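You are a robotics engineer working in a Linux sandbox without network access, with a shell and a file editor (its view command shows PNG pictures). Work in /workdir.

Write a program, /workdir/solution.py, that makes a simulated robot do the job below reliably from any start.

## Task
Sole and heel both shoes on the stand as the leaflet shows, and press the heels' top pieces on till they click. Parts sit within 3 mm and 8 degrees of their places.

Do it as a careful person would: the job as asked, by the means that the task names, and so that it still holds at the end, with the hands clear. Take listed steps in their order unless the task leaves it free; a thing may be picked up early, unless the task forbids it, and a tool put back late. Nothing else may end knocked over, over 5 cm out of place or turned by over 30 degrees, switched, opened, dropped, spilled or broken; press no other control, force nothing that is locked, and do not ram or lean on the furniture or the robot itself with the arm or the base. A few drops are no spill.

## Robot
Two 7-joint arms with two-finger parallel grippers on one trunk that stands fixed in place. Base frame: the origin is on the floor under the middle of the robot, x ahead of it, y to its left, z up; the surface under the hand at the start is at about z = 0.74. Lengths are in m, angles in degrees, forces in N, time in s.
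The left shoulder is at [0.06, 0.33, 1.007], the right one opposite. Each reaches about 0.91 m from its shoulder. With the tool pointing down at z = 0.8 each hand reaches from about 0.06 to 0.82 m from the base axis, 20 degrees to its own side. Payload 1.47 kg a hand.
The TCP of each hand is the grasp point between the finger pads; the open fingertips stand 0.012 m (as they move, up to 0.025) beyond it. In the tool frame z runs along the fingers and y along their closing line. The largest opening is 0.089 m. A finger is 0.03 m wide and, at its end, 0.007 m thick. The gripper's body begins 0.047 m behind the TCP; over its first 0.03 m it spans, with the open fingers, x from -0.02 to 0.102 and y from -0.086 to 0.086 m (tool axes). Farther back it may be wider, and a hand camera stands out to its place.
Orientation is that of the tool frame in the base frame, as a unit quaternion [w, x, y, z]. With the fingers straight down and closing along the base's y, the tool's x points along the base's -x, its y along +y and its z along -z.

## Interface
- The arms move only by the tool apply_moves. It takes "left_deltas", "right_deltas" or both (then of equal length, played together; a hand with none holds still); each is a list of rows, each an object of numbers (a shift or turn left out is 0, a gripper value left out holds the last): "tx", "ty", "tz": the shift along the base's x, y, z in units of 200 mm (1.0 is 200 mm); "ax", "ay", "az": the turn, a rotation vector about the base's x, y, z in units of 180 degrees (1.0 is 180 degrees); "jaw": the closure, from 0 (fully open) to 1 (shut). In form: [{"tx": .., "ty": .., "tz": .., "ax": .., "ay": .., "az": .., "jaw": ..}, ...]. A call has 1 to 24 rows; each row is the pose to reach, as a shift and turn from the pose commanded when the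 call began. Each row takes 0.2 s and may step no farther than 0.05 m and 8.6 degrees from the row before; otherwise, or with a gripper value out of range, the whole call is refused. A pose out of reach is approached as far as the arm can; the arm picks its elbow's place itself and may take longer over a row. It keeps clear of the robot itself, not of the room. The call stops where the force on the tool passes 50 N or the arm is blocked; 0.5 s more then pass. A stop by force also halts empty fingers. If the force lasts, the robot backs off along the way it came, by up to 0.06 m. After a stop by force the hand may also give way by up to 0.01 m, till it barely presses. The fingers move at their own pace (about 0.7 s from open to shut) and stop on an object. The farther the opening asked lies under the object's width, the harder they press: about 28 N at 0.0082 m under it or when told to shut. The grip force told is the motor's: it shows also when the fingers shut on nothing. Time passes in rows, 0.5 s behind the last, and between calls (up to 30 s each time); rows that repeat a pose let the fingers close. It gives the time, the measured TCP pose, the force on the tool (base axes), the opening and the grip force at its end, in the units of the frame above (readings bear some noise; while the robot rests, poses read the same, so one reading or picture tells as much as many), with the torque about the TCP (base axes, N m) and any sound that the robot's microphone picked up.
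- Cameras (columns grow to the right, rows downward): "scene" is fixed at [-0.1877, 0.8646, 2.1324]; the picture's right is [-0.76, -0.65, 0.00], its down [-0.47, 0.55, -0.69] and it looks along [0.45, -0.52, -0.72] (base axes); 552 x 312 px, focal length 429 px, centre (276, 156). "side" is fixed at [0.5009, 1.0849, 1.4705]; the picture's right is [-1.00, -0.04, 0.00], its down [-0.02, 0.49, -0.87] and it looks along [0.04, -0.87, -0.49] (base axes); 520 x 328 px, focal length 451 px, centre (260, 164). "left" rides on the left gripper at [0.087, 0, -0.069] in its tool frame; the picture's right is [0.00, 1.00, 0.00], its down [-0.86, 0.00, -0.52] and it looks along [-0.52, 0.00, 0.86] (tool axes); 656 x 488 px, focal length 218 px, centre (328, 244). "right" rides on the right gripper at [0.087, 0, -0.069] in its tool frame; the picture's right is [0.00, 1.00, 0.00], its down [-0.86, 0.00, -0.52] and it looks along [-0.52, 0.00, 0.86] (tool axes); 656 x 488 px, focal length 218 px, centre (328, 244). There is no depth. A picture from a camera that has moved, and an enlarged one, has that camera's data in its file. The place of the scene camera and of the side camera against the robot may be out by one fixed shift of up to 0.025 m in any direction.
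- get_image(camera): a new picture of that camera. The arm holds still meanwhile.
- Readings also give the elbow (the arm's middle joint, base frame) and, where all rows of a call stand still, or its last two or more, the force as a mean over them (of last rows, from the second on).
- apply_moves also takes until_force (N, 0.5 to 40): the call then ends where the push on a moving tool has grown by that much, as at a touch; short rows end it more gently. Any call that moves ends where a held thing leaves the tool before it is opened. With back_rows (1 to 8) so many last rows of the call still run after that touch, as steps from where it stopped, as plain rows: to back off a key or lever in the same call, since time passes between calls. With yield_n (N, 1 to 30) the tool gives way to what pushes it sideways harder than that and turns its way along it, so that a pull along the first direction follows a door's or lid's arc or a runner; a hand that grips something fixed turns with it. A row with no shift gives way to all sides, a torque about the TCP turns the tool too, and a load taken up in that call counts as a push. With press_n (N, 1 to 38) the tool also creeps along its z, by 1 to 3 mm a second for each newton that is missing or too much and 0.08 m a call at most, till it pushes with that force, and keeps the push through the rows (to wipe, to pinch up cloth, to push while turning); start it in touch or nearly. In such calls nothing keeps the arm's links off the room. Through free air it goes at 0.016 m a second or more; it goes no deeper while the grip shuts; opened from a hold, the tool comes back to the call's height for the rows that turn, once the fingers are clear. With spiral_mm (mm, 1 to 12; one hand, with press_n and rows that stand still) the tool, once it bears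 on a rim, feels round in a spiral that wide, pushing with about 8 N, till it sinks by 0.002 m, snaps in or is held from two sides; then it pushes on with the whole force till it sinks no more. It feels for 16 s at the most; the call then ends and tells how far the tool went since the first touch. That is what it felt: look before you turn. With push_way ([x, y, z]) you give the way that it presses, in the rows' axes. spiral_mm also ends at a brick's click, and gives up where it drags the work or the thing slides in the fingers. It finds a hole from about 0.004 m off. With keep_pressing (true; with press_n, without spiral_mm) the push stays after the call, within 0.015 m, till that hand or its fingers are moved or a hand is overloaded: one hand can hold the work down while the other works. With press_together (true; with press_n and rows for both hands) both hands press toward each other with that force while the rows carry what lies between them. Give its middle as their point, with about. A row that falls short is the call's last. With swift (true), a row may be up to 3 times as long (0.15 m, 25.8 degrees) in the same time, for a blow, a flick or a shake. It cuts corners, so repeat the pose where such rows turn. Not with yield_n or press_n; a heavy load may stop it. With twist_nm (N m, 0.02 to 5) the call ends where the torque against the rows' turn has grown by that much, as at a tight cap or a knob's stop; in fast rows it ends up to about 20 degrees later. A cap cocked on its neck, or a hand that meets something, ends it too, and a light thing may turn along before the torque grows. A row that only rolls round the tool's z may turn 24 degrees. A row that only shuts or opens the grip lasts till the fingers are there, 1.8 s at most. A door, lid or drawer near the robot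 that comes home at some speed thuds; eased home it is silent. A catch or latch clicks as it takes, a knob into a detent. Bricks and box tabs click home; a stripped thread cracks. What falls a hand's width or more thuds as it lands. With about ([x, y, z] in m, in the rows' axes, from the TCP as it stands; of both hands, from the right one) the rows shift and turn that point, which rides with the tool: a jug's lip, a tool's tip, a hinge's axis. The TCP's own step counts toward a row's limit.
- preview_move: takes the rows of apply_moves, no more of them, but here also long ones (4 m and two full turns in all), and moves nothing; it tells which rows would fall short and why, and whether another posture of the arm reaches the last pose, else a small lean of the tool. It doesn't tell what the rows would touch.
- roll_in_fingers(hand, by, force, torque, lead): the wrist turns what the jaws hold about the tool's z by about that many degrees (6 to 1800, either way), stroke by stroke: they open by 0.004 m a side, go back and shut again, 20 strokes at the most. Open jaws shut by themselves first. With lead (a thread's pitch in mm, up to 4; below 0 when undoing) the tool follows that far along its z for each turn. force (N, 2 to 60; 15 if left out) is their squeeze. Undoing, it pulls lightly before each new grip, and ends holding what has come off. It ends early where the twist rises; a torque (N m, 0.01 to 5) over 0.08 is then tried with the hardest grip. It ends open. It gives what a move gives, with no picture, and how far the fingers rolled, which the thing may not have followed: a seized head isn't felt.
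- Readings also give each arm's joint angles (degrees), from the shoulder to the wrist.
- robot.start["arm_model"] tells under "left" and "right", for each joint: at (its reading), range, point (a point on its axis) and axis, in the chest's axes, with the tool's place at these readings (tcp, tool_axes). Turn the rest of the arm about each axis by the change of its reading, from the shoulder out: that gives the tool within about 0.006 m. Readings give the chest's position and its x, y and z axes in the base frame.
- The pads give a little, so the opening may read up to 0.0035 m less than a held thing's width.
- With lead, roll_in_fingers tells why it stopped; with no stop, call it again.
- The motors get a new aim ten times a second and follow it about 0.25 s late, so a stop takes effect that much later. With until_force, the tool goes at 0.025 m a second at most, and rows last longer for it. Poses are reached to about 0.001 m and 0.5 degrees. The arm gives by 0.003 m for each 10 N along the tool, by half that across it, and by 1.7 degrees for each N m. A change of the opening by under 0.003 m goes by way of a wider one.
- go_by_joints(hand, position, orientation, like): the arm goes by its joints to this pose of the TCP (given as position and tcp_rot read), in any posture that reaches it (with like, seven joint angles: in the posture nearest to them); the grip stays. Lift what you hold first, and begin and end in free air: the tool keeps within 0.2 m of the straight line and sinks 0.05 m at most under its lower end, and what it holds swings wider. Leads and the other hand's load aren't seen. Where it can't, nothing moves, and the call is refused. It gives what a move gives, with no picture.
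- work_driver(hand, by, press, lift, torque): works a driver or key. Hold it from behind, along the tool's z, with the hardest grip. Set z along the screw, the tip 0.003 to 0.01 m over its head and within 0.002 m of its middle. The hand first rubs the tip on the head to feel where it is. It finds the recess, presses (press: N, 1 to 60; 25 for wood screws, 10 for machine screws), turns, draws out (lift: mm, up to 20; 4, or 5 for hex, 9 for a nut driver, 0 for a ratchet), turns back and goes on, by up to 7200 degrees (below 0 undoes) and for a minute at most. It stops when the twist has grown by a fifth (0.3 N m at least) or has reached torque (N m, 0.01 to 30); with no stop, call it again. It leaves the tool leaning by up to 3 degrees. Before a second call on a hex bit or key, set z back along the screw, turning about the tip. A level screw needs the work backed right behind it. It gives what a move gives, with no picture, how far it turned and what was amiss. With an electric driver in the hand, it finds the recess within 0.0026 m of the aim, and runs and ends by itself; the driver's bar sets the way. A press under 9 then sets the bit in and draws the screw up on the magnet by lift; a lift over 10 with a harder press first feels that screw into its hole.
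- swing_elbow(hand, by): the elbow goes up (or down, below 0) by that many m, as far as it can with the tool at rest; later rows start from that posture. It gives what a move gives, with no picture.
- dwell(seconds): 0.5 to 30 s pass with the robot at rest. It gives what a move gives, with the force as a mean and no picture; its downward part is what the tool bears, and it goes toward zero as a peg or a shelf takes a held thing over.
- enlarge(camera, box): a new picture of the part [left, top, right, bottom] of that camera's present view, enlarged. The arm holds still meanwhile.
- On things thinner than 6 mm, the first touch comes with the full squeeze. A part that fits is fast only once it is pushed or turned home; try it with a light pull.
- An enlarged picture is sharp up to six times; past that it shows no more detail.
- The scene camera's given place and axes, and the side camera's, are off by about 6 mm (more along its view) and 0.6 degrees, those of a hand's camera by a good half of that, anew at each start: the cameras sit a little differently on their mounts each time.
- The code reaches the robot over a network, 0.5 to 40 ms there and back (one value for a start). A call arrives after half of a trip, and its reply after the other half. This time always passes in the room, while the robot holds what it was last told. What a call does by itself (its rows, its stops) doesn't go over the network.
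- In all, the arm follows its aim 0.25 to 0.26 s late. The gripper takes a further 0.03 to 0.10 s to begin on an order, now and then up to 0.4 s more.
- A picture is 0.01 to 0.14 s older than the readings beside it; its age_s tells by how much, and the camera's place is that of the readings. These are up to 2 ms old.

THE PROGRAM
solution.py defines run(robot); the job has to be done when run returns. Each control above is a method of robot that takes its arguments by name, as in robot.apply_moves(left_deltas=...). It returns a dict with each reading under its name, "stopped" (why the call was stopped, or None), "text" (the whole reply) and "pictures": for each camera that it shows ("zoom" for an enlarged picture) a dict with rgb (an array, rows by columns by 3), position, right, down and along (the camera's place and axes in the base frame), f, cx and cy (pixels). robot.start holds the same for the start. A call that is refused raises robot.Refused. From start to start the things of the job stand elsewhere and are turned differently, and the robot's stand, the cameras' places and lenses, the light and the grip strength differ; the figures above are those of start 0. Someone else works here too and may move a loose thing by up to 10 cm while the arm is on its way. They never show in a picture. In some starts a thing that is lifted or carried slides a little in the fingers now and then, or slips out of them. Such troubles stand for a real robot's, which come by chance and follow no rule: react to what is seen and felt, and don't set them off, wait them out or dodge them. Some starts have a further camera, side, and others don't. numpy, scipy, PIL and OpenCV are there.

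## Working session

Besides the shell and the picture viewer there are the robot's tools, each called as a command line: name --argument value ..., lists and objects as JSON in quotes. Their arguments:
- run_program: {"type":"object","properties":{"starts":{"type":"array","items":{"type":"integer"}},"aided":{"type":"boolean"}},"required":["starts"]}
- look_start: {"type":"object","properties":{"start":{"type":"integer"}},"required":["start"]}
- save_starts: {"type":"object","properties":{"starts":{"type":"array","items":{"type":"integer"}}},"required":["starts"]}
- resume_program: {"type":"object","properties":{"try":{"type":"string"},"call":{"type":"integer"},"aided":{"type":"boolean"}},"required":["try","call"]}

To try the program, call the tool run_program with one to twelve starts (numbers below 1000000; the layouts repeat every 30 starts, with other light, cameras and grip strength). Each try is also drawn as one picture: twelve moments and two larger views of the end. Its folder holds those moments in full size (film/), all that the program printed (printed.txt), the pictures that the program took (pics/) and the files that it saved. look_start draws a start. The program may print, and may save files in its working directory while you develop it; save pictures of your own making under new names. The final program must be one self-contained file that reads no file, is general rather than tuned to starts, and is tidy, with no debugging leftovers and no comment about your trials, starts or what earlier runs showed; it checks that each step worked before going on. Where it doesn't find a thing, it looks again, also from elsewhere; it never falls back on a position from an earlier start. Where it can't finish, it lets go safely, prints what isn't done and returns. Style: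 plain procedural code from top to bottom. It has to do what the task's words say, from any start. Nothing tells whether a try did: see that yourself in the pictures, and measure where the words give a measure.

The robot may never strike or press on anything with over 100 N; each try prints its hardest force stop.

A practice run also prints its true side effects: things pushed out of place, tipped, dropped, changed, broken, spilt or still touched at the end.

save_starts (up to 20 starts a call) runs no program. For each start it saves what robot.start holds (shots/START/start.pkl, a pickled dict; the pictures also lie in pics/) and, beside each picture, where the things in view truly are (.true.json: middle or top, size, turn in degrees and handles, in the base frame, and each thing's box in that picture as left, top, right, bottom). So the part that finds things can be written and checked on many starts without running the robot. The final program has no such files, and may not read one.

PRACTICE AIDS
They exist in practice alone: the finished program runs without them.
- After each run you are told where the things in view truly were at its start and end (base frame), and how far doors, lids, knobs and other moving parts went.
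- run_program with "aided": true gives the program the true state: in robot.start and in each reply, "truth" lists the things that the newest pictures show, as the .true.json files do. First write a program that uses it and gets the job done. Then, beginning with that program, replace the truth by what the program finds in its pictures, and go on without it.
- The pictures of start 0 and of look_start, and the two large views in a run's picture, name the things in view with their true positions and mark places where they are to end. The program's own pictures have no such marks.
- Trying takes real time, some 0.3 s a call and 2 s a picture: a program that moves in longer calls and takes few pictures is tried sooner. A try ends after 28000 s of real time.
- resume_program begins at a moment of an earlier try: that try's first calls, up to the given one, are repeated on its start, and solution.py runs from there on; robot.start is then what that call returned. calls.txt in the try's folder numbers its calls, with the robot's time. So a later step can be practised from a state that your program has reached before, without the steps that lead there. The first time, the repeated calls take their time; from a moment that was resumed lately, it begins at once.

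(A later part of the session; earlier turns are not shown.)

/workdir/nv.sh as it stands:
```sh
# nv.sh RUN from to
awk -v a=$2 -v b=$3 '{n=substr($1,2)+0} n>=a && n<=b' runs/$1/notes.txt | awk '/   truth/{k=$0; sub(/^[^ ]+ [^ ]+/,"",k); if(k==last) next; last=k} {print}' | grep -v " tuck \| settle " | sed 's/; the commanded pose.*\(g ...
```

run_program --starts '[46,145,60,133,131,84,106,82,72,79,104,90]' --aided true

```text
start 46: the program ran to its end; ended at 789 s after 559 calls; force stops 0; side effects: none; picture: runs/035_start46/film.png
truly, at the start (base frame, m): blue shank middle [0.715, -0.4, 0.757], turned -12.0 degrees; right-foot cork filler middle [0.606, -0.377, 0.757], turned -12.0 degrees; right-foot treaded outsole middle [0.651, -0.199, 0.758], turned -12.0 degrees; cream heel lift middle [0.674, -0.308, 0.758], turned -12.0 degrees; brown heel lift middle [0.514, -0.274, 0.758], turned -12.0 degrees; orange heel lift middle [0.756, -0.326, 0.758], turned -12.0 degrees; red heel lift middle [0.596, -0.292, 0.758], turned -12.0 degrees; blue shank middle [0.734, 0.403, 0.757], turned -3.0 degrees; left-foot cork filler middle [0.622, 0.409, 0.757], turned -3.0 degrees; left-foot treaded outsole middle [0.62, 0.226, 0.758], turned -3.0 degrees; cream heel lift middle [0.588, 0.329, 0.758], turned -3.0 degrees; brown heel lift middle [0.753, 0.321, 0.758], turned -3.0 degrees; orange heel lift middle [0.508, 0.333, 0.758], turned -3.0 degrees; red heel lift middle [0.673, 0.325, 0.758], turned -3.0 degrees; black heel top piece middle [0.503, -0.355, 0.759], turned -12.0 degrees; black heel top piece middle [0.516, 0.414, 0.759], turned -3.0 degrees
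truly, at the end (base frame, m): right-foot cork filler middle [0.742, -0.045, 0.868], turned -1.0 degrees; right-foot treaded outsole middle [0.675, -0.045, 0.875], turned 0.0 degrees; cream heel lift middle [0.586, -0.045, 0.884], turned 0.0 degrees; brown heel lift middle [0.587, -0.045, 0.893], turned 0.0 degrees; orange heel lift middle [0.588, -0.045, 0.902], turned 0.0 degrees; red heel lift middle [0.589, -0.045, 0.911], turned 0.0 degrees; blue shank middle [0.662, 0.071, 0.868], turned 0.0 degrees; left-foot cork filler middle [0.742, 0.076, 0.868], turned 0.0 degrees; left-foot treaded outsole middle [0.675, 0.075, 0.875], turned 0.0 degrees; cream heel lift middle [0.586, 0.075, 0.884], turned 0.0 degrees; brown heel lift middle [0.587, 0.075, 0.893], turned 0.0 degrees; orange heel lift middle [0.588, 0.075, 0.902], turned 0.0 degrees; red heel lift middle [0.589, 0.075, 0.911], turned 0.0 degrees; black heel top piece middle [0.589, -0.045, 0.921], turned 0.0 degrees; black heel top piece middle [0.589, 0.075, 0.921], turned 0.0 degrees; left-foot parts board middle [0.629, 0.309, 0.747], turned -93.0 degrees
Both shoes are soled and heeled.
cpu 25 elbow -0.3383

start 145: the program ran to its end; ended at 740 s after 532 calls; force stops 0; side effects: none; picture: runs/035_start145/film.png
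truly, at the start (base frame, m): blue shank middle [0.657, -0.41, 0.757], turned -11.0 degrees; right-foot cork filler middle [0.547, -0.39, 0.757], turned -11.0 degrees; right-foot treaded outsole middle [0.587, -0.211, 0.758], turned -11.0 degrees; cream heel lift middle [0.613, -0.319, 0.758], turned -11.0 degrees; brown heel lift middle [0.452, -0.289, 0.758], turned -11.0 degrees; orange heel lift middle [0.695, -0.335, 0.758], turned -11.0 degrees; red heel lift middle [0.535, -0.305, 0.758], turned -11.0 degrees; blue shank middle [0.819, 0.423, 0.757], turned 1.0 degrees; left-foot cork filler middle [0.707, 0.421, 0.757], turned 1.0 degrees; left-foot treaded outsole middle [0.717, 0.238, 0.758], turned 1.0 degrees; cream heel lift middle [0.678, 0.339, 0.758], turned 1.0 degrees; brown heel lift middle [0.843, 0.342, 0.758], turned 1.0 degrees; orange heel lift middle [0.598, 0.338, 0.758], turned 1.0 degrees; red heel lift middle [0.763, 0.341, 0.758], turned 1.0 degrees; black heel top piece middle [0.443, -0.37, 0.759], turned -11.0 degrees; black heel top piece middle [0.601, 0.419, 0.759], turned 1.0 degrees
truly, at the end (base frame, m): blue shank middle [0.662, -0.041, 0.868], turned 0.0 degrees; right-foot cork filler middle [0.742, -0.045, 0.868], turned 0.0 degrees; right-foot treaded outsole middle [0.675, -0.046, 0.875], turned 0.0 degrees; cream heel lift middle [0.586, -0.045, 0.884], turned 0.0 degrees; brown heel lift middle [0.587, -0.045, 0.893], turned 0.0 degrees; orange heel lift middle [0.588, -0.045, 0.902], turned 0.0 degrees; red heel lift middle [0.589, -0.045, 0.911], turned 0.0 degrees; blue shank middle [0.662, 0.071, 0.868], turned 0.0 degrees; left-foot cork filler middle [0.741, 0.075, 0.868], turned 0.0 degrees; left-foot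 treaded outsole middle [0.675, 0.075, 0.875], turned 0.0 degrees; cream heel lift middle [0.586, 0.075, 0.884], turned 0.0 degrees; brown heel lift middle [0.587, 0.075, 0.893], turned 0.0 degrees; orange heel lift middle [0.588, 0.075, 0.902], turned 0.0 degrees; red heel lift middle [0.589, 0.075, 0.911], turned 0.0 degrees; black heel top piece middle [0.589, -0.045, 0.921], turned 0.0 degrees; black heel top piece middle [0.589, 0.075, 0.921], turned 0.0 degrees
Both shoes are soled and heeled.
cpu 21 elbow -0.347

start 60: the program ran to its end; ended at 761 s after 538 calls; force stops 0; side effects: none; picture: runs/035_start60/film.png
truly, at the start (base frame, m): blue shank middle [0.71, -0.46, 0.757], turned 15.0 degrees; right-foot cork filler middle [0.602, -0.489, 0.757], turned 15.0 degrees; right-foot treaded outsole middle [0.561, -0.311, 0.758], turned 15.0 degrees; cream heel lift middle [0.631, -0.397, 0.758], turned 15.0 degrees; brown heel lift middle [0.473, -0.439, 0.758], turned 15.0 degrees; orange heel lift middle [0.712, -0.376, 0.758], turned 15.0 degrees; red heel lift middle [0.554, -0.418, 0.758], turned 15.0 degrees; blue shank middle [0.757, 0.327, 0.757], turned 3.0 degrees; left-foot cork filler middle [0.646, 0.322, 0.757], turned 3.0 degrees; left-foot treaded outsole middle [0.661, 0.14, 0.758], turned 3.0 degrees; cream heel lift middle [0.619, 0.24, 0.758], turned 3.0 degrees; brown heel lift middle [0.784, 0.248, 0.758], turned 3.0 degrees; orange heel lift middle [0.539, 0.236, 0.758], turned 3.0 degrees; red heel lift middle [0.704, 0.244, 0.758], turned 3.0 degrees; black heel top piece middle [0.499, -0.516, 0.759], turned 15.0 degrees; black heel top piece middle [0.54, 0.317, 0.759], turned 3.0 degrees
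truly, at the end (base frame, m): blue shank middle [0.612, -0.141, 0.868], turned 0.0 degrees; right-foot cork filler middle [0.692, -0.146, 0.868], turned -1.0 degrees; right-foot treaded outsole middle [0.625, -0.146, 0.875], turned 0.0 degrees; cream heel lift middle [0.536, -0.145, 0.884], turned 0.0 degrees; brown heel lift middle [0.537, -0.145, 0.893], turned 0.0 degrees; orange heel lift middle [0.538, -0.145, 0.902], turned 0.0 degrees; red heel lift middle [0.539, -0.145, 0.911], turned 0.0 degrees; blue shank middle [0.612, -0.029, 0.868], turned 0.0 degrees; left-foot cork filler middle [0.692, -0.025, 0.868], turned 1.0 degrees; left-foot treaded outsole middle [0.625, -0.024, 0.875], turned 0.0 degrees; cream heel lift middle [0.536, -0.025, 0.884], turned 0.0 degrees; brown heel lift middle [0.537, -0.025, 0.893], turned 0.0 degrees; orange heel lift middle [0.538, -0.025, 0.902], turned 0.0 degrees; red heel lift middle [0.539, -0.025, 0.911], turned 0.0 degrees; black heel top piece middle [0.539, -0.145, 0.921], turned 0.0 degrees; black heel top piece middle [0.539, -0.025, 0.921], turned 0.0 degrees
Both shoes are soled and heeled.
cpu 21 elbow -0.3504

start 133: the program ran to its end; ended at 760 s after 550 calls; force stops 0; side effects: none; picture: runs/035_start133/film.png
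truly, at the start (base frame, m): blue shank middle [0.582, -0.409, 0.757], turned -14.0 degrees; right-foot cork filler middle [0.474, -0.383, 0.757], turned -14.0 degrees; right-foot treaded outsole middle [0.523, -0.207, 0.758], turned -14.0 degrees; cream heel lift middle [0.543, -0.316, 0.758], turned -14.0 degrees; brown heel lift middle [0.384, -0.278, 0.758], turned -14.0 degrees; orange heel lift middle [0.624, -0.336, 0.758], turned -14.0 degrees; red heel lift middle [0.466, -0.298, 0.758], turned -14.0 degrees; blue shank middle [0.699, 0.425, 0.757], turned -4.0 degrees; left-foot cork filler middle [0.588, 0.434, 0.757], turned -4.0 degrees; left-foot treaded outsole middle [0.581, 0.251, 0.758], turned -4.0 degrees; cream heel lift middle [0.552, 0.355, 0.758], turned -4.0 degrees; brown heel lift middle [0.716, 0.343, 0.758], turned -4.0 degrees; orange heel lift middle [0.472, 0.361, 0.758], turned -4.0 degrees; red heel lift middle [0.636, 0.348, 0.758], turned -4.0 degrees; black heel top piece middle [0.371, -0.358, 0.759], turned -14.0 degrees; black heel top piece middle [0.482, 0.441, 0.759], turned -4.0 degrees
truly, at the end (base frame, m): blue shank middle [0.612, -0.041, 0.868], turned 0.0 degrees; right-foot cork filler middle [0.693, -0.045, 0.868], turned 1.0 degrees; right-foot treaded outsole middle [0.625, -0.045, 0.875], turned 0.0 degrees; cream heel lift middle [0.536, -0.045, 0.884], turned 0.0 degrees; brown heel lift middle [0.536, -0.045, 0.893], turned 0.0 degrees; orange heel lift middle [0.538, -0.045, 0.902], turned 0.0 degrees; red heel lift middle [0.539, -0.045, 0.911], turned 0.0 degrees; blue shank middle [0.612, 0.071, 0.868], turned 0.0 degrees; left-foot cork filler middle [0.691, 0.075, 0.868], turned 0.0 degrees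; left-foot treaded outsole middle [0.625, 0.076, 0.875], turned 0.0 degrees; cream heel lift middle [0.536, 0.075, 0.884], turned 0.0 degrees; brown heel lift middle [0.537, 0.075, 0.893], turned 0.0 degrees; orange heel lift middle [0.538, 0.075, 0.902], turned 0.0 degrees; red heel lift middle [0.538, 0.075, 0.911], turned 0.0 degrees; black heel top piece middle [0.539, -0.045, 0.921], turned 0.0 degrees; black heel top piece middle [0.539, 0.075, 0.921], turned 0.0 degrees
Both shoes are soled and heeled.
cpu 21 elbow -0.3593

start 131: the program ran to its end; ended at 768 s after 547 calls; force stops 0; side effects: none; picture: runs/035_start131/film.png
truly, at the start (base frame, m): blue shank middle [0.633, -0.414, 0.757], turned -15.0 degrees; right-foot cork filler middle [0.526, -0.385, 0.757], turned -15.0 degrees; right-foot treaded outsole middle [0.58, -0.21, 0.758], turned -15.0 degrees; cream heel lift middle [0.597, -0.32, 0.758], turned -15.0 degrees; brown heel lift middle [0.439, -0.277, 0.758], turned -15.0 degrees; orange heel lift middle [0.678, -0.342, 0.758], turned -15.0 degrees; red heel lift middle [0.52, -0.299, 0.758], turned -15.0 degrees; blue shank middle [0.702, 0.448, 0.757], turned 11.0 degrees; left-foot cork filler middle [0.593, 0.428, 0.757], turned 11.0 degrees; left-foot treaded outsole middle [0.633, 0.249, 0.758], turned 11.0 degrees; cream heel lift middle [0.578, 0.342, 0.758], turned 11.0 degrees; brown heel lift middle [0.74, 0.373, 0.758], turned 11.0 degrees; orange heel lift middle [0.499, 0.327, 0.758], turned 11.0 degrees; red heel lift middle [0.661, 0.358, 0.758], turned 11.0 degrees; black heel top piece middle [0.424, -0.357, 0.759], turned -15.0 degrees; black heel top piece middle [0.488, 0.408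, 0.759], turned 11.0 degrees
truly, at the end (base frame, m): blue shank middle [0.612, -0.041, 0.868], turned 0.0 degrees; right-foot cork filler middle [0.692, -0.045, 0.868], turned 0.0 degrees; right-foot treaded outsole middle [0.625, -0.045, 0.875], turned 0.0 degrees; cream heel lift middle [0.536, -0.044, 0.884], turned 0.0 degrees; brown heel lift middle [0.536, -0.045, 0.893], turned 0.0 degrees; orange heel lift middle [0.538, -0.045, 0.902], turned 0.0 degrees; red heel lift middle [0.539, -0.045, 0.911], turned 0.0 degrees; blue shank middle [0.612, 0.071, 0.868], turned 0.0 degrees; left-foot cork filler middle [0.692, 0.076, 0.868], turned 0.0 degrees; left-foot treaded outsole middle [0.625, 0.075, 0.875], turned 0.0 degrees; cream heel lift middle [0.536, 0.075, 0.884], turned 0.0 degrees; brown heel lift middle [0.537, 0.075, 0.893], turned 0.0 degrees; orange heel lift middle [0.538, 0.076, 0.902], turned 0.0 degrees; red heel lift middle [0.539, 0.075, 0.911], turned 0.0 degrees; black heel top piece middle [0.539, -0.045, 0.921], turned 0.0 degrees; black heel top piece middle [0.539, 0.075, 0.921], turned 0.0 degrees
Both shoes are soled and heeled.
cpu 25 elbow -0.3503

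start 84: the program ran to its end; ended at 738 s after 528 calls; force stops 0; side effects: none; picture: runs/035_start84/film.png
truly, at the start (base frame, m): blue shank middle [0.716, -0.41, 0.757], turned 8.0 degrees; right-foot cork filler middle [0.605, -0.425, 0.757], turned 8.0 degrees; right-foot treaded outsole middle [0.587, -0.243, 0.758], turned 8.0 degrees; cream heel lift middle [0.645, -0.338, 0.758], turned 8.0 degrees; brown heel lift middle [0.484, -0.36, 0.758], turned 8.0 degrees; orange heel lift middle [0.728, -0.327, 0.758], turned 8.0 degrees; red heel lift middle [0.567, -0.349, 0.758], turned 8.0 degrees; blue shank middle [0.776, 0.396, 0.757], turned 11.0 degrees; left-foot cork filler middle [0.666, 0.376, 0.757], turned 11.0 degrees; left-foot treaded outsole middle [0.706, 0.198, 0.758], turned 11.0 degrees; cream heel lift middle [0.651, 0.291, 0.758], turned 11.0 degrees; brown heel lift middle [0.813, 0.321, 0.758], turned 11.0 degrees; orange heel lift middle [0.572, 0.276, 0.758], turned 11.0 degrees; red heel lift middle [0.734, 0.306, 0.758], turned 11.0 degrees; black heel top piece middle [0.5, -0.439, 0.759], turned 8.0 degrees; black heel top piece middle [0.562, 0.356, 0.759], turned 11.0 degrees
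truly, at the end (base frame, m): blue shank middle [0.612, -0.091, 0.868], turned 0.0 degrees; right-foot cork filler middle [0.693, -0.095, 0.868], turned 0.0 degrees; right-foot treaded outsole middle [0.625, -0.095, 0.875], turned 0.0 degrees; cream heel lift middle [0.536, -0.095, 0.884], turned 0.0 degrees; brown heel lift middle [0.537, -0.095, 0.893], turned 0.0 degrees; orange heel lift middle [0.538, -0.095, 0.902], turned 0.0 degrees; red heel lift middle [0.539, -0.094, 0.911], turned 0.0 degrees; blue shank middle [0.612, 0.021, 0.868], turned 0.0 degrees; left-foot cork filler middle [0.692, 0.025, 0.868], turned 0.0 degrees; left-foot treaded outsole middle [0.625, 0.025, 0.875], turned 0.0 degrees; cream heel lift middle [0.536, 0.026, 0.884], turned 0.0 degrees; brown heel lift middle [0.537, 0.025, 0.893], turned 0.0 degrees; orange heel lift middle [0.538, 0.025, 0.902], turned 0.0 degrees; red heel lift middle [0.539, 0.025, 0.911], turned 0.0 degrees; black heel top piece middle [0.539, -0.095, 0.921], turned 0.0 degrees; black heel top piece middle [0.539, 0.025, 0.921], turned 0.0 degrees
Both shoes are soled and heeled.
cpu 22 elbow -0.3477

start 106: the program ran to its end; ended at 747 s after 533 calls; force stops 0; side effects: none; picture: runs/035_start106/film.png
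truly, at the start (base frame, m): blue shank middle [0.716, -0.4, 0.757], turned -12.0 degrees; right-foot cork filler middle [0.606, -0.377, 0.757], turned -12.0 degrees; right-foot treaded outsole middle [0.651, -0.199, 0.758], turned -12.0 degrees; cream heel lift middle [0.674, -0.308, 0.758], turned -12.0 degrees; brown heel lift middle [0.514, -0.274, 0.758], turned -12.0 degrees; orange heel lift middle [0.756, -0.325, 0.758], turned -12.0 degrees; red heel lift middle [0.596, -0.291, 0.758], turned -12.0 degrees; blue shank middle [0.734, 0.404, 0.757], turned -3.0 degrees; left-foot cork filler middle [0.622, 0.409, 0.757], turned -3.0 degrees; left-foot treaded outsole middle [0.62, 0.226, 0.758], turned -3.0 degrees; cream heel lift middle [0.588, 0.329, 0.758], turned -3.0 degrees; brown heel lift middle [0.753, 0.322, 0.758], turned -3.0 degrees; orange heel lift middle [0.508, 0.333, 0.758], turned -3.0 degrees; red heel lift middle [0.673, 0.325, 0.758], turned -3.0 degrees; black heel top piece middle [0.503, -0.354, 0.759], turned -12.0 degrees; black heel top piece middle [0.516, 0.414, 0.759], turned -3.0 degrees
truly, at the end (base frame, m): right-foot cork filler middle [0.742, -0.045, 0.868], turned -1.0 degrees; right-foot treaded outsole middle [0.675, -0.046, 0.875], turned 0.0 degrees; cream heel lift middle [0.586, -0.045, 0.884], turned 0.0 degrees; brown heel lift middle [0.587, -0.045, 0.893], turned 0.0 degrees; orange heel lift middle [0.588, -0.045, 0.902], turned 0.0 degrees; red heel lift middle [0.588, -0.044, 0.911], turned 0.0 degrees; blue shank middle [0.662, 0.071, 0.868], turned 0.0 degrees; left-foot cork filler middle [0.742, 0.075, 0.868], turned 0.0 degrees; left-foot treaded outsole middle [0.675, 0.075, 0.875], turned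 0.0 degrees; cream heel lift middle [0.586, 0.075, 0.884], turned 0.0 degrees; brown heel lift middle [0.587, 0.075, 0.893], turned 0.0 degrees; orange heel lift middle [0.588, 0.075, 0.902], turned 0.0 degrees; red heel lift middle [0.589, 0.075, 0.911], turned 0.0 degrees; black heel top piece middle [0.589, -0.045, 0.921], turned 0.0 degrees; black heel top piece middle [0.589, 0.075, 0.921], turned 0.0 degrees; left-foot parts board middle [0.629, 0.309, 0.747], turned -93.0 degrees
Both shoes are soled and heeled.
cpu 24 elbow -0.3383

start 82: the program ran to its end; ended at 731 s after 519 calls; force stops 0; side effects: none; picture: runs/035_start82/film.png
truly, at the start (base frame, m): blue shank middle [0.689, -0.412, 0.757], turned -16.0 degrees; right-foot cork filler middle [0.581, -0.382, 0.757], turned -16.0 degrees; right-foot treaded outsole middle [0.638, -0.208, 0.758], turned -16.0 degrees; cream heel lift middle [0.653, -0.318, 0.758], turned -16.0 degrees; brown heel lift middle [0.496, -0.273, 0.758], turned -16.0 degrees; orange heel lift middle [0.734, -0.341, 0.758], turned -16.0 degrees; red heel lift middle [0.577, -0.296, 0.758], turned -16.0 degrees; blue shank middle [0.82, 0.388, 0.757], turned -11.0 degrees; left-foot cork filler middle [0.711, 0.41, 0.757], turned -11.0 degrees; left-foot treaded outsole middle [0.682, 0.229, 0.758], turned -11.0 degrees; cream heel lift middle [0.665, 0.336, 0.758], turned -11.0 degrees; brown heel lift middle [0.827, 0.304, 0.758], turned -11.0 degrees; orange heel lift middle [0.587, 0.351, 0.758], turned -11.0 degrees; red heel lift middle [0.748, 0.32, 0.758], turned -11.0 degrees; black heel top piece middle [0.479, -0.353, 0.759], turned -16.0 degrees; black heel top piece middle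 [0.607, 0.43, 0.759], turned -11.0 degrees
truly, at the end (base frame, m): right-foot cork filler middle [0.742, -0.046, 0.868], turned 1.0 degrees; right-foot treaded outsole middle [0.676, -0.045, 0.875], turned 0.0 degrees; cream heel lift middle [0.586, -0.045, 0.884], turned 0.0 degrees; brown heel lift middle [0.587, -0.045, 0.893], turned 0.0 degrees; orange heel lift middle [0.588, -0.044, 0.902], turned 0.0 degrees; red heel lift middle [0.589, -0.044, 0.911], turned 0.0 degrees; blue shank middle [0.662, 0.071, 0.868], turned 0.0 degrees; left-foot cork filler middle [0.742, 0.075, 0.868], turned 0.0 degrees; left-foot treaded outsole middle [0.675, 0.076, 0.875], turned 0.0 degrees; cream heel lift middle [0.586, 0.075, 0.884], turned 0.0 degrees; brown heel lift middle [0.587, 0.076, 0.893], turned 0.0 degrees; orange heel lift middle [0.588, 0.076, 0.902], turned -1.0 degrees; red heel lift middle [0.589, 0.075, 0.911], turned 0.0 degrees; black heel top piece middle [0.589, -0.045, 0.921], turned 0.0 degrees; black heel top piece middle [0.589, 0.075, 0.921], turned 0.0 degrees; right-foot parts board middle [0.62, -0.289, 0.747], turned -106.0 degrees
Both shoes are soled and heeled.
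cpu 22 elbow -0.3433

start 72: the program ran to its end; ended at 764 s after 542 calls; force stops 0; side effects: none; picture: runs/035_start72/film.png
truly, at the start (base frame, m): blue shank middle [0.696, -0.37, 0.757], turned -4.0 degrees; right-foot cork filler middle [0.585, -0.363, 0.757], turned -4.0 degrees; right-foot treaded outsole middle [0.604, -0.181, 0.758], turned -4.0 degrees; cream heel lift middle [0.642, -0.286, 0.758], turned -4.0 degrees; brown heel lift middle [0.479, -0.275, 0.758], turned -4.0 degrees; orange heel lift middle [0.725, -0.291, 0.758], turned -4.0 degrees; red heel lift middle [0.563, -0.28, 0.758], turned -4.0 degrees; blue shank middle [0.634, 0.388, 0.757], turned -2.0 degrees; left-foot cork filler middle [0.522, 0.391, 0.757], turned -2.0 degrees; left-foot treaded outsole middle [0.524, 0.208, 0.758], turned -2.0 degrees; cream heel lift middle [0.49, 0.31, 0.758], turned -2.0 degrees; brown heel lift middle [0.654, 0.306, 0.758], turned -2.0 degrees; orange heel lift middle [0.41, 0.313, 0.758], turned -2.0 degrees; red heel lift middle [0.574, 0.308, 0.758], turned -2.0 degrees; black heel top piece middle [0.479, -0.356, 0.759], turned -4.0 degrees; black heel top piece middle [0.416, 0.393, 0.759], turned -2.0 degrees
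truly, at the end (base frame, m): blue shank middle [0.612, -0.04, 0.868], turned 0.0 degrees; right-foot cork filler middle [0.691, -0.044, 0.868], turned 0.0 degrees; right-foot treaded outsole middle [0.625, -0.045, 0.875], turned 0.0 degrees; cream heel lift middle [0.536, -0.045, 0.884], turned 0.0 degrees; brown heel lift middle [0.537, -0.045, 0.893], turned 0.0 degrees; orange heel lift middle [0.538, -0.044, 0.902], turned 0.0 degrees; red heel lift middle [0.539, -0.044, 0.911], turned 0.0 degrees; blue shank middle [0.612, 0.071, 0.868], turned 0.0 degrees; left-foot cork filler middle [0.692, 0.076, 0.868], turned 1.0 degrees; left-foot treaded outsole middle [0.625, 0.075, 0.875], turned 0.0 degrees; cream heel lift middle [0.536, 0.076, 0.884], turned 0.0 degrees; brown heel lift middle [0.537, 0.075, 0.893], turned 0.0 degrees; orange heel lift middle [0.538, 0.075, 0.902], turned 0.0 degrees; red heel lift middle [0.539, 0.075, 0.911], turned 0.0 degrees; black heel top piece middle [0.539, -0.045, 0.921], turned 0.0 degrees; black heel top piece middle [0.539, 0.075, 0.921], turned 0.0 degrees
Both shoes are soled and heeled.
cpu 23 elbow -0.3442

start 79: the program ran to its end; ended at 736 s after 523 calls; force stops 0; side effects: none; picture: runs/035_start79/film.png
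truly, at the start (base frame, m): blue shank middle [0.707, -0.464, 0.757], turned -4.0 degrees; right-foot cork filler middle [0.596, -0.458, 0.757], turned -4.0 degrees; right-foot treaded outsole middle [0.614, -0.275, 0.758], turned -4.0 degrees; cream heel lift middle [0.652, -0.38, 0.758], turned -4.0 degrees; brown heel lift middle [0.489, -0.369, 0.758], turned -4.0 degrees; orange heel lift middle [0.736, -0.385, 0.758], turned -4.0 degrees; red heel lift middle [0.573, -0.375, 0.758], turned -4.0 degrees; blue shank middle [0.793, 0.381, 0.757], turned -1.0 degrees; left-foot cork filler middle [0.682, 0.383, 0.757], turned -1.0 degrees; left-foot treaded outsole middle [0.686, 0.2, 0.758], turned -1.0 degrees; cream heel lift middle [0.65, 0.302, 0.758], turned -1.0 degrees; brown heel lift middle [0.815, 0.3, 0.758], turned -1.0 degrees; orange heel lift middle [0.57, 0.303, 0.758], turned -1.0 degrees; red heel lift middle [0.735, 0.301, 0.758], turned -1.0 degrees; black heel top piece middle [0.49, -0.451, 0.759], turned -4.0 degrees; black heel top piece middle [0.576, 0.384, 0.759], turned -1.0 degrees
truly, at the end (base frame, m): blue shank middle [0.662, -0.091, 0.868], turned 0.0 degrees; right-foot cork filler middle [0.742, -0.095, 0.868], turned -1.0 degrees; right-foot treaded outsole middle [0.675, -0.095, 0.875], turned 0.0 degrees; cream heel lift middle [0.586, -0.095, 0.884], turned 0.0 degrees; brown heel lift middle [0.587, -0.095, 0.893], turned 0.0 degrees; orange heel lift middle [0.588, -0.095, 0.902], turned 0.0 degrees; red heel lift middle [0.589, -0.095, 0.911], turned 0.0 degrees; blue shank middle [0.662, 0.021, 0.868], turned 0.0 degrees; left-foot cork filler middle [0.742, 0.025, 0.868], turned 0.0 degrees; left-foot treaded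 outsole middle [0.675, 0.025, 0.875], turned 0.0 degrees; cream heel lift middle [0.586, 0.025, 0.884], turned 0.0 degrees; brown heel lift middle [0.587, 0.025, 0.893], turned 0.0 degrees; orange heel lift middle [0.588, 0.025, 0.902], turned 0.0 degrees; red heel lift middle [0.589, 0.025, 0.911], turned 0.0 degrees; black heel top piece middle [0.589, -0.095, 0.921], turned 0.0 degrees; black heel top piece middle [0.589, 0.025, 0.921], turned 0.0 degrees
Both shoes are soled and heeled.
cpu 22 elbow -0.3506

start 104: the program ran to its end; ended at 733 s after 518 calls; force stops 0; side effects: none; picture: runs/035_start104/film.png
truly, at the start (base frame, m): blue shank middle [0.724, -0.433, 0.757], turned 0.0 degrees; right-foot cork filler middle [0.612, -0.435, 0.757], turned 0.0 degrees; right-foot treaded outsole middle [0.617, -0.252, 0.758], turned 0.0 degrees; cream heel lift middle [0.663, -0.353, 0.758], turned 0.0 degrees; brown heel lift middle [0.5, -0.354, 0.758], turned 0.0 degrees; orange heel lift middle [0.747, -0.352, 0.758], turned 0.0 degrees; red heel lift middle [0.584, -0.354, 0.758], turned 0.0 degrees; blue shank middle [0.821, 0.358, 0.757], turned 5.0 degrees; left-foot cork filler middle [0.71, 0.349, 0.757], turned 5.0 degrees; left-foot treaded outsole middle [0.732, 0.167, 0.758], turned 5.0 degrees; cream heel lift middle [0.686, 0.265, 0.758], turned 5.0 degrees; brown heel lift middle [0.85, 0.279, 0.758], turned 5.0 degrees; orange heel lift middle [0.606, 0.258, 0.758], turned 5.0 degrees; red heel lift middle [0.77, 0.272, 0.758], turned 5.0 degrees; black heel top piece middle [0.506, -0.435, 0.759], turned 0.0 degrees; black heel top piece middle [0.604, 0.339, 0.759], turned 5.0 degrees
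truly, at the end (base frame, m): blue shank middle [0.612, -0.09, 0.868], turned 0.0 degrees; right-foot cork filler middle [0.692, -0.095, 0.868], turned -1.0 degrees; right-foot treaded outsole middle [0.625, -0.095, 0.875], turned 0.0 degrees; cream heel lift middle [0.536, -0.095, 0.884], turned 0.0 degrees; brown heel lift middle [0.537, -0.095, 0.893], turned 0.0 degrees; orange heel lift middle [0.538, -0.095, 0.902], turned 0.0 degrees; red heel lift middle [0.539, -0.095, 0.911], turned 0.0 degrees; blue shank middle [0.612, 0.022, 0.868], turned 0.0 degrees; left-foot cork filler middle [0.692, 0.026, 0.868], turned 1.0 degrees; left-foot treaded outsole middle [0.625, 0.025, 0.875], turned 0.0 degrees; cream heel lift middle [0.536, 0.025, 0.884], turned 0.0 degrees; brown heel lift middle [0.537, 0.025, 0.893], turned 0.0 degrees; orange heel lift middle [0.538, 0.026, 0.902], turned 0.0 degrees; red heel lift middle [0.539, 0.025, 0.911], turned 0.0 degrees; black heel top piece middle [0.539, -0.095, 0.921], turned 0.0 degrees; black heel top piece middle [0.539, 0.025, 0.921], turned 0.0 degrees
Both shoes are soled and heeled.
cpu 21 elbow -0.3458

start 90: the program ran to its end; ended at 757 s after 536 calls; force stops 0; side effects: none; picture: runs/035_start90/film.png
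truly, at the start (base frame, m): blue shank middle [0.71, -0.46, 0.757], turned 15.0 degrees; right-foot cork filler middle [0.602, -0.489, 0.757], turned 15.0 degrees; right-foot treaded outsole middle [0.561, -0.311, 0.758], turned 15.0 degrees; cream heel lift middle [0.631, -0.397, 0.758], turned 15.0 degrees; brown heel lift middle [0.473, -0.439, 0.758], turned 15.0 degrees; orange heel lift middle [0.712, -0.376, 0.758], turned 15.0 degrees; red heel lift middle [0.554, -0.418, 0.758], turned 15.0 degrees; blue shank middle [0.757, 0.327, 0.757], turned 3.0 degrees; left-foot cork filler middle [0.646, 0.322, 0.757], turned 3.0 degrees; left-foot treaded outsole middle [0.661, 0.14, 0.758], turned 3.0 degrees; cream heel lift middle [0.619, 0.24, 0.758], turned 3.0 degrees; brown heel lift middle [0.784, 0.248, 0.758], turned 3.0 degrees; orange heel lift middle [0.539, 0.236, 0.758], turned 3.0 degrees; red heel lift middle [0.704, 0.244, 0.758], turned 3.0 degrees; black heel top piece middle [0.499, -0.516, 0.759], turned 15.0 degrees; black heel top piece middle [0.54, 0.317, 0.759], turned 3.0 degrees
truly, at the end (base frame, m): blue shank middle [0.612, -0.141, 0.868], turned 0.0 degrees; right-foot cork filler middle [0.692, -0.146, 0.868], turned -1.0 degrees; right-foot treaded outsole middle [0.625, -0.145, 0.875], turned 0.0 degrees; cream heel lift middle [0.536, -0.145, 0.884], turned 0.0 degrees; brown heel lift middle [0.537, -0.145, 0.893], turned 0.0 degrees; orange heel lift middle [0.538, -0.145, 0.902], turned 0.0 degrees; red heel lift middle [0.539, -0.145, 0.911], turned 0.0 degrees; blue shank middle [0.612, -0.029, 0.868], turned 0.0 degrees; left-foot cork filler middle [0.692, -0.025, 0.868], turned -1.0 degrees; left-foot treaded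 outsole middle [0.625, -0.025, 0.875], turned 0.0 degrees; cream heel lift middle [0.536, -0.025, 0.884], turned 0.0 degrees; brown heel lift middle [0.537, -0.025, 0.893], turned 0.0 degrees; orange heel lift middle [0.538, -0.025, 0.902], turned 0.0 degrees; red heel lift middle [0.539, -0.025, 0.911], turned 0.0 degrees; black heel top piece middle [0.539, -0.145, 0.921], turned 0.0 degrees; black heel top piece middle [0.539, -0.025, 0.921], turned 0.0 degrees
Both shoes are soled and heeled.
cpu 23 elbow -0.3548
```

```bash
cd /workdir; cat t35.py; python3 t35.py $(cd runs; ls -d 035_*) | cut -c1-220; for s in 46 106 82; do n=$(grep "===== left cork" runs/035_start$s/notes.txt | cut -d' ' -f1 | tr -d '#'); sh nv.sh 035_start$s $((n-6)) $n 120 | grep "truth\|check"; done; grep -h "TEXT" runs/035_*/notes.txt | sed 's/^[^[]*//; s/row [0-9]*//' | sort | uniq -c | sort -rn | cut -c1-200
```

```text
import sys,re
for d in sys.argv[1:]:
    L=[l for l in open('runs/%s/notes.txt'%d) if '   truth' not in l]
    blocks=[]
    for l in L:
        if '=====' in l: blocks.append([l])
        elif blocks: blocks[-1].append(l)
    out=[]
    for b in blocks:
        t=''.join(b); name=b[0].split('===== ')[1].strip()
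        fl=''.join(k[0]*min(t.count(k[1]),15) for k in (('D','TEST DROP'),('F','TEST FLIP END'),('s','left the tool'),('m','MISLED'),('p','NOT PICKED'),('n','NOT PLACED'),('l','laid'),('o',' over '),('w','swept'),('X','FAILED')))
        if 'leant' in t: fl+='W'
        if fl: out.append('%s %s%s:%s'%(b[0].split()[0],name[0].upper(),name.split()[1][:3],fl))
    print(d,' | '.join(out))
035_start104 
035_start106 
035_start131 
035_start133 #225 Lcre:s
035_start145 
035_start46 #49 Lsha:nl
035_start60 
035_start72 #107 Lcor:w
035_start79 
035_start82 
035_start84 #107 Lcor:w
035_start90 #390 Lred:ssn
#148 217s    truth blue shank [0.662, -0.041, 0.868] 0 0 [0.865, 0.871]
#148 217s check [-0.82, -0.17, -0.62] [0, 0, 0.03]
#108 157s    truth blue shank [0.662, -0.041, 0.868] 0 0 [0.865, 0.871]
#108 157s check [-1.2, 0.19, -0.48] [0.01, 0, 0.11]
#104 154s    truth blue shank [0.662, -0.041, 0.868] 0 0 [0.865, 0.871]
#104 154s check [-0.31, -0.11, 0.02] [-0.01, 0.02, -0.52]
     24 ['heard: snap']
      1 ['stopped in  (left hand): the held thing left the tool; the commanded pose is now the measured one']
      1 ['heard: thud', 'stopped in  (left hand): the held thing left the tool; the commanded pose is now the measured one']
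```

```bash
cd /workdir; sh nv.sh 035_start46 49 115 150; sh nv.sh 035_start90 390 420 150 | grep -v truth | head -20; sh nv.sh 035_start133 225 250 150 | head -20
```

```text
#49 79s ===== left shank
#50 79s    truth blue shank [0.734, 0.403, 0.757] -3 0 [0.754, 0.76]
#51 79s identify [734.7 403.9 759.6 | 177.4 0 0] 0.9929 
#51 79s plan (0, 0, 0, False) [-9.971, 0.061, 0.605] 240
#54 84s measure [734.1 403.6 759.6 | -2.6 0 0] 1 
#56 86s measure [734.4 403.5 760.1 | -2.6 0 0] 1 
#58 89s down [0.23, 0.18, 0.23]
#59 91s grip 0.015 0.0151 24.4 [-0.4, 0.8, -1.2] [-0.27, 0.28, 0.33] [-8.1, 54.3, 2.8, 66.5, -2.4, 59.3, -7.8]
#65 101s travel None [18.5, 40.2, 7.2, 68, -4.5, 71.7, 25.4]
#66 101s    truth blue shank [0.662, 0.071, 0.896] 0 0 [0.892, 0.899]
#66 101s in hand [1.94, -0.07, 1.03] [0.02, 1.81, -0.39] 0.7692 0.0151 [664.8 71.1 899.6 | -0.3 1.7 -0.2]
#68 105s   enter True [0.1, 0.27, 16.01] [0.9, 0.5, -0.2] [-0.02, 0.03, -0.02]
#69 106s travel None [18.7, 38.1, 7, 72, -4.8, 68.4, 26.3]
#70 106s    truth blue shank [0.66, 0.071, 0.895] 0 2 [0.89, 0.899]
#70 106s in hand [0.36, 0.1, -0.15] [1.33, -0.1, 0.23] 0.7342 0.0151 [663.2 71 898.6 | 0.4 0 1]
#72 110s   enter True [-0.18, -0.28, 15.76] [-0.3, 0, 0.3] [0.01, 0.01, 0.01]
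#73 112s travel None [18.1, 37.4, 7.3, 73.4, -4.1, 67.2, 25.4]
#74 112s    truth blue shank [0.659, 0.071, 0.894] 0 2 [0.89, 0.899]
#74 112s in hand [-0.11, 0.09, -0.34] [-0.85, 0.06, -0.25] 0.7436 0.0151 [662.1 71 898.2 | -0.3 -0.1 -0.8]
#76 116s   enter True [-0.07, -0.1, 15.22] [0.9, 0, 0.9] [0.01, 0.02, 0]
#77 118s travel None [18.5, 37.7, 7, 72.5, -4.5, 68.2, 26]
#78 118s    truth blue shank [0.659, 0.071, 0.896] 0 2 [0.891, 0.9]
#78 118s in hand [0.09, 0, -0.23] [-0.19, 0.06, 0.17] 0.7436 0.0151 [662.3 71.3 899.2 | 0.1 0.1 -0.4]
#80 122s   enter True [1.95, 0.15, 10.28] [4.3, -1.6, -2.8] [-0.06, -0.1, -0.02]
#81 124s travel None [18.9, 37.5, 6.8, 72.7, -4.8, 68, 26.3]
#82 124s    truth blue shank [0.659, 0.071, 0.896] 0 2 [0.892, 0.901]
#82 124s in hand [-0.22, -0.01, 0.56] [-0.99, -0.06, -0.25] 0.7436 0.0151 [662 71.4 900.1 | 0 -0.2 -0.9]
#84 128s   enter True [-0.19, -0.13, 15.74] [-0.1, 0.2, -0.1] [0.01, 0.02, -0.04]
#84 128s NOT PLACED True
#89 138s laid None [0.57, -0.12, 0.72] [400.5 35.1 765.1 | 0 0 180] [28, 17.7, 12.3, 132.8, -7.3, 30.1, 46.2]
#94 145s    truth blue shank [0.4, 0.035, 0.743] 0 0 [0.74, 0.746]
#95 145s identify [400.1 35.2 745.1 | 179.9 0 0] 1 
#95 145s plan (0, 0, 0, False) [-9.999, 0.029, 0.604] 260
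#98 150s measure [400.5 35.3 745.5 | -0.1 0 0] 1 
#100 152s measure [400.6 35.3 745.8 | -0.1 0 0] 1 
#102 156s down [0.2, -0.67, -0.23]
#103 157s grip 0.015 0.0147 24.9 [0.2, 1, 2.9] [0.2, -0.77, -0.03] [27.5, 17.9, 13, 132.6, -8.3, 30.2, 47]
#109 167s travel None [18.6, 41, 7.8, 66.8, -5.6, 72.8, 26.1]
#110 167s    truth blue shank [0.662, 0.07, 0.896] 0 0 [0.893, 0.899]
#110 167s in hand [0.66, -0.7, 0.12] [0.13, 0.16, -0.21] 0.9865 0.0147 [662.6 69.7 899 | -0.3 0.3 0.2]
#112 171s   enter False [-0.31, -0.18, 6.58] [0.3, 0.3, 0] [0, 0, 0]
#390 552s ===== left red lift
#392 552s identify [708.7 244.6 760.3 | 2.7 0 0] 0.9935 
#392 552s plan (0, 0, 0, False) [-9.97, 0.055, 0.58] 185
#395 556s measure [707.7 244.4 762.3 | 3 0 0] 1 
#397 558s measure [707.7 244.4 762.6 | 2.9 0 0] 1 
#399 562s down [0.13, 0.32, -0.28]
#400 564s grip 0.0525 0.0523 25.8 [-0.7, 0.5, -0.1] [0.23, 0.22, 0.02] [11.1, 48.8, -5.1, 77.3, 4.7, 54.1, 8.3]
#403 568s TEXT ['heard: thud', 'stopped in row 6 (left hand): the held thing left the tool']
#403 568s travel stopped in row 6 (left hand): the held thing left the tool [10.5, 39.6, -5.4, 59.3, 3.4, 81, 9.1]
#407 574s measure [542.6 -24.3 915.1 | -0.1 0 0] 0 
#410 577s measure [542.6 -24.3 915.1 | -0.1 0 0] 0 
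#410 577s NOT PLACED False
#414 582s identify [707.6 245.9 760.7 | 3.2 0 0] 1 
#414 582s plan (0, 0, 0, False) [-9.965, 0.056, 0.579] 187
#417 586s measure [706.7 245.3 762.4 | 3.5 0 0] 1 
#419 588s measure [706.6 245.3 762.4 | 3.3 0 0] 1 
#225 318s ===== left cream lift
#226 318s    truth cream lift [0.552, 0.355, 0.758] -4 0 [0.754, 0.763]
#227 318s identify [556.7 353.7 761.7 | -4.3 0 0] 1 
#227 318s plan (0, 0, 0, False) [-9.952, 0.056, 0.502] 204
#230 322s measure [557.2 353.9 762.6 | -4.3 0 0] 1 
#232 324s measure [557.2 353.8 762.7 | -4.3 0 0] 1 
#234 328s down [0.23, 0.34, 0.12]
#235 329s grip 0.06 0.0602 23.4 [0.1, -0.8, 0.2] [0.23, 0.24, 0.32] [-1.2, 22.6, -1.5, 122.2, 0.8, 35.1, -7.2]
#237 333s TEXT ['stopped in row 4 (left hand): the held thing left the tool']
#240 336s    truth cream lift [0.551, 0.354, 0.758] -4 0 [0.754, 0.763]
#241 336s identify [556.2 353.4 761.7 | -3.9 0 0] 1 
#241 336s plan (0, 0, 0, False) [-9.956, 0.056, 0.502] 204
#244 341s measure [557 353.5 762.7 | -4 0 0] 1 
#246 342s measure [556.8 353.4 762.7 | -4 0 0] 1 
#248 346s down [0.68, -0.61, 0.13]
#249 347s grip 0.06 0.0598 23.6 [0.7, 0.2, -0.4] [0.68, -0.61, 0.23] [-1.2, 22.7, -1.4, 122.1, 0.7, 35.2, -7]
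```

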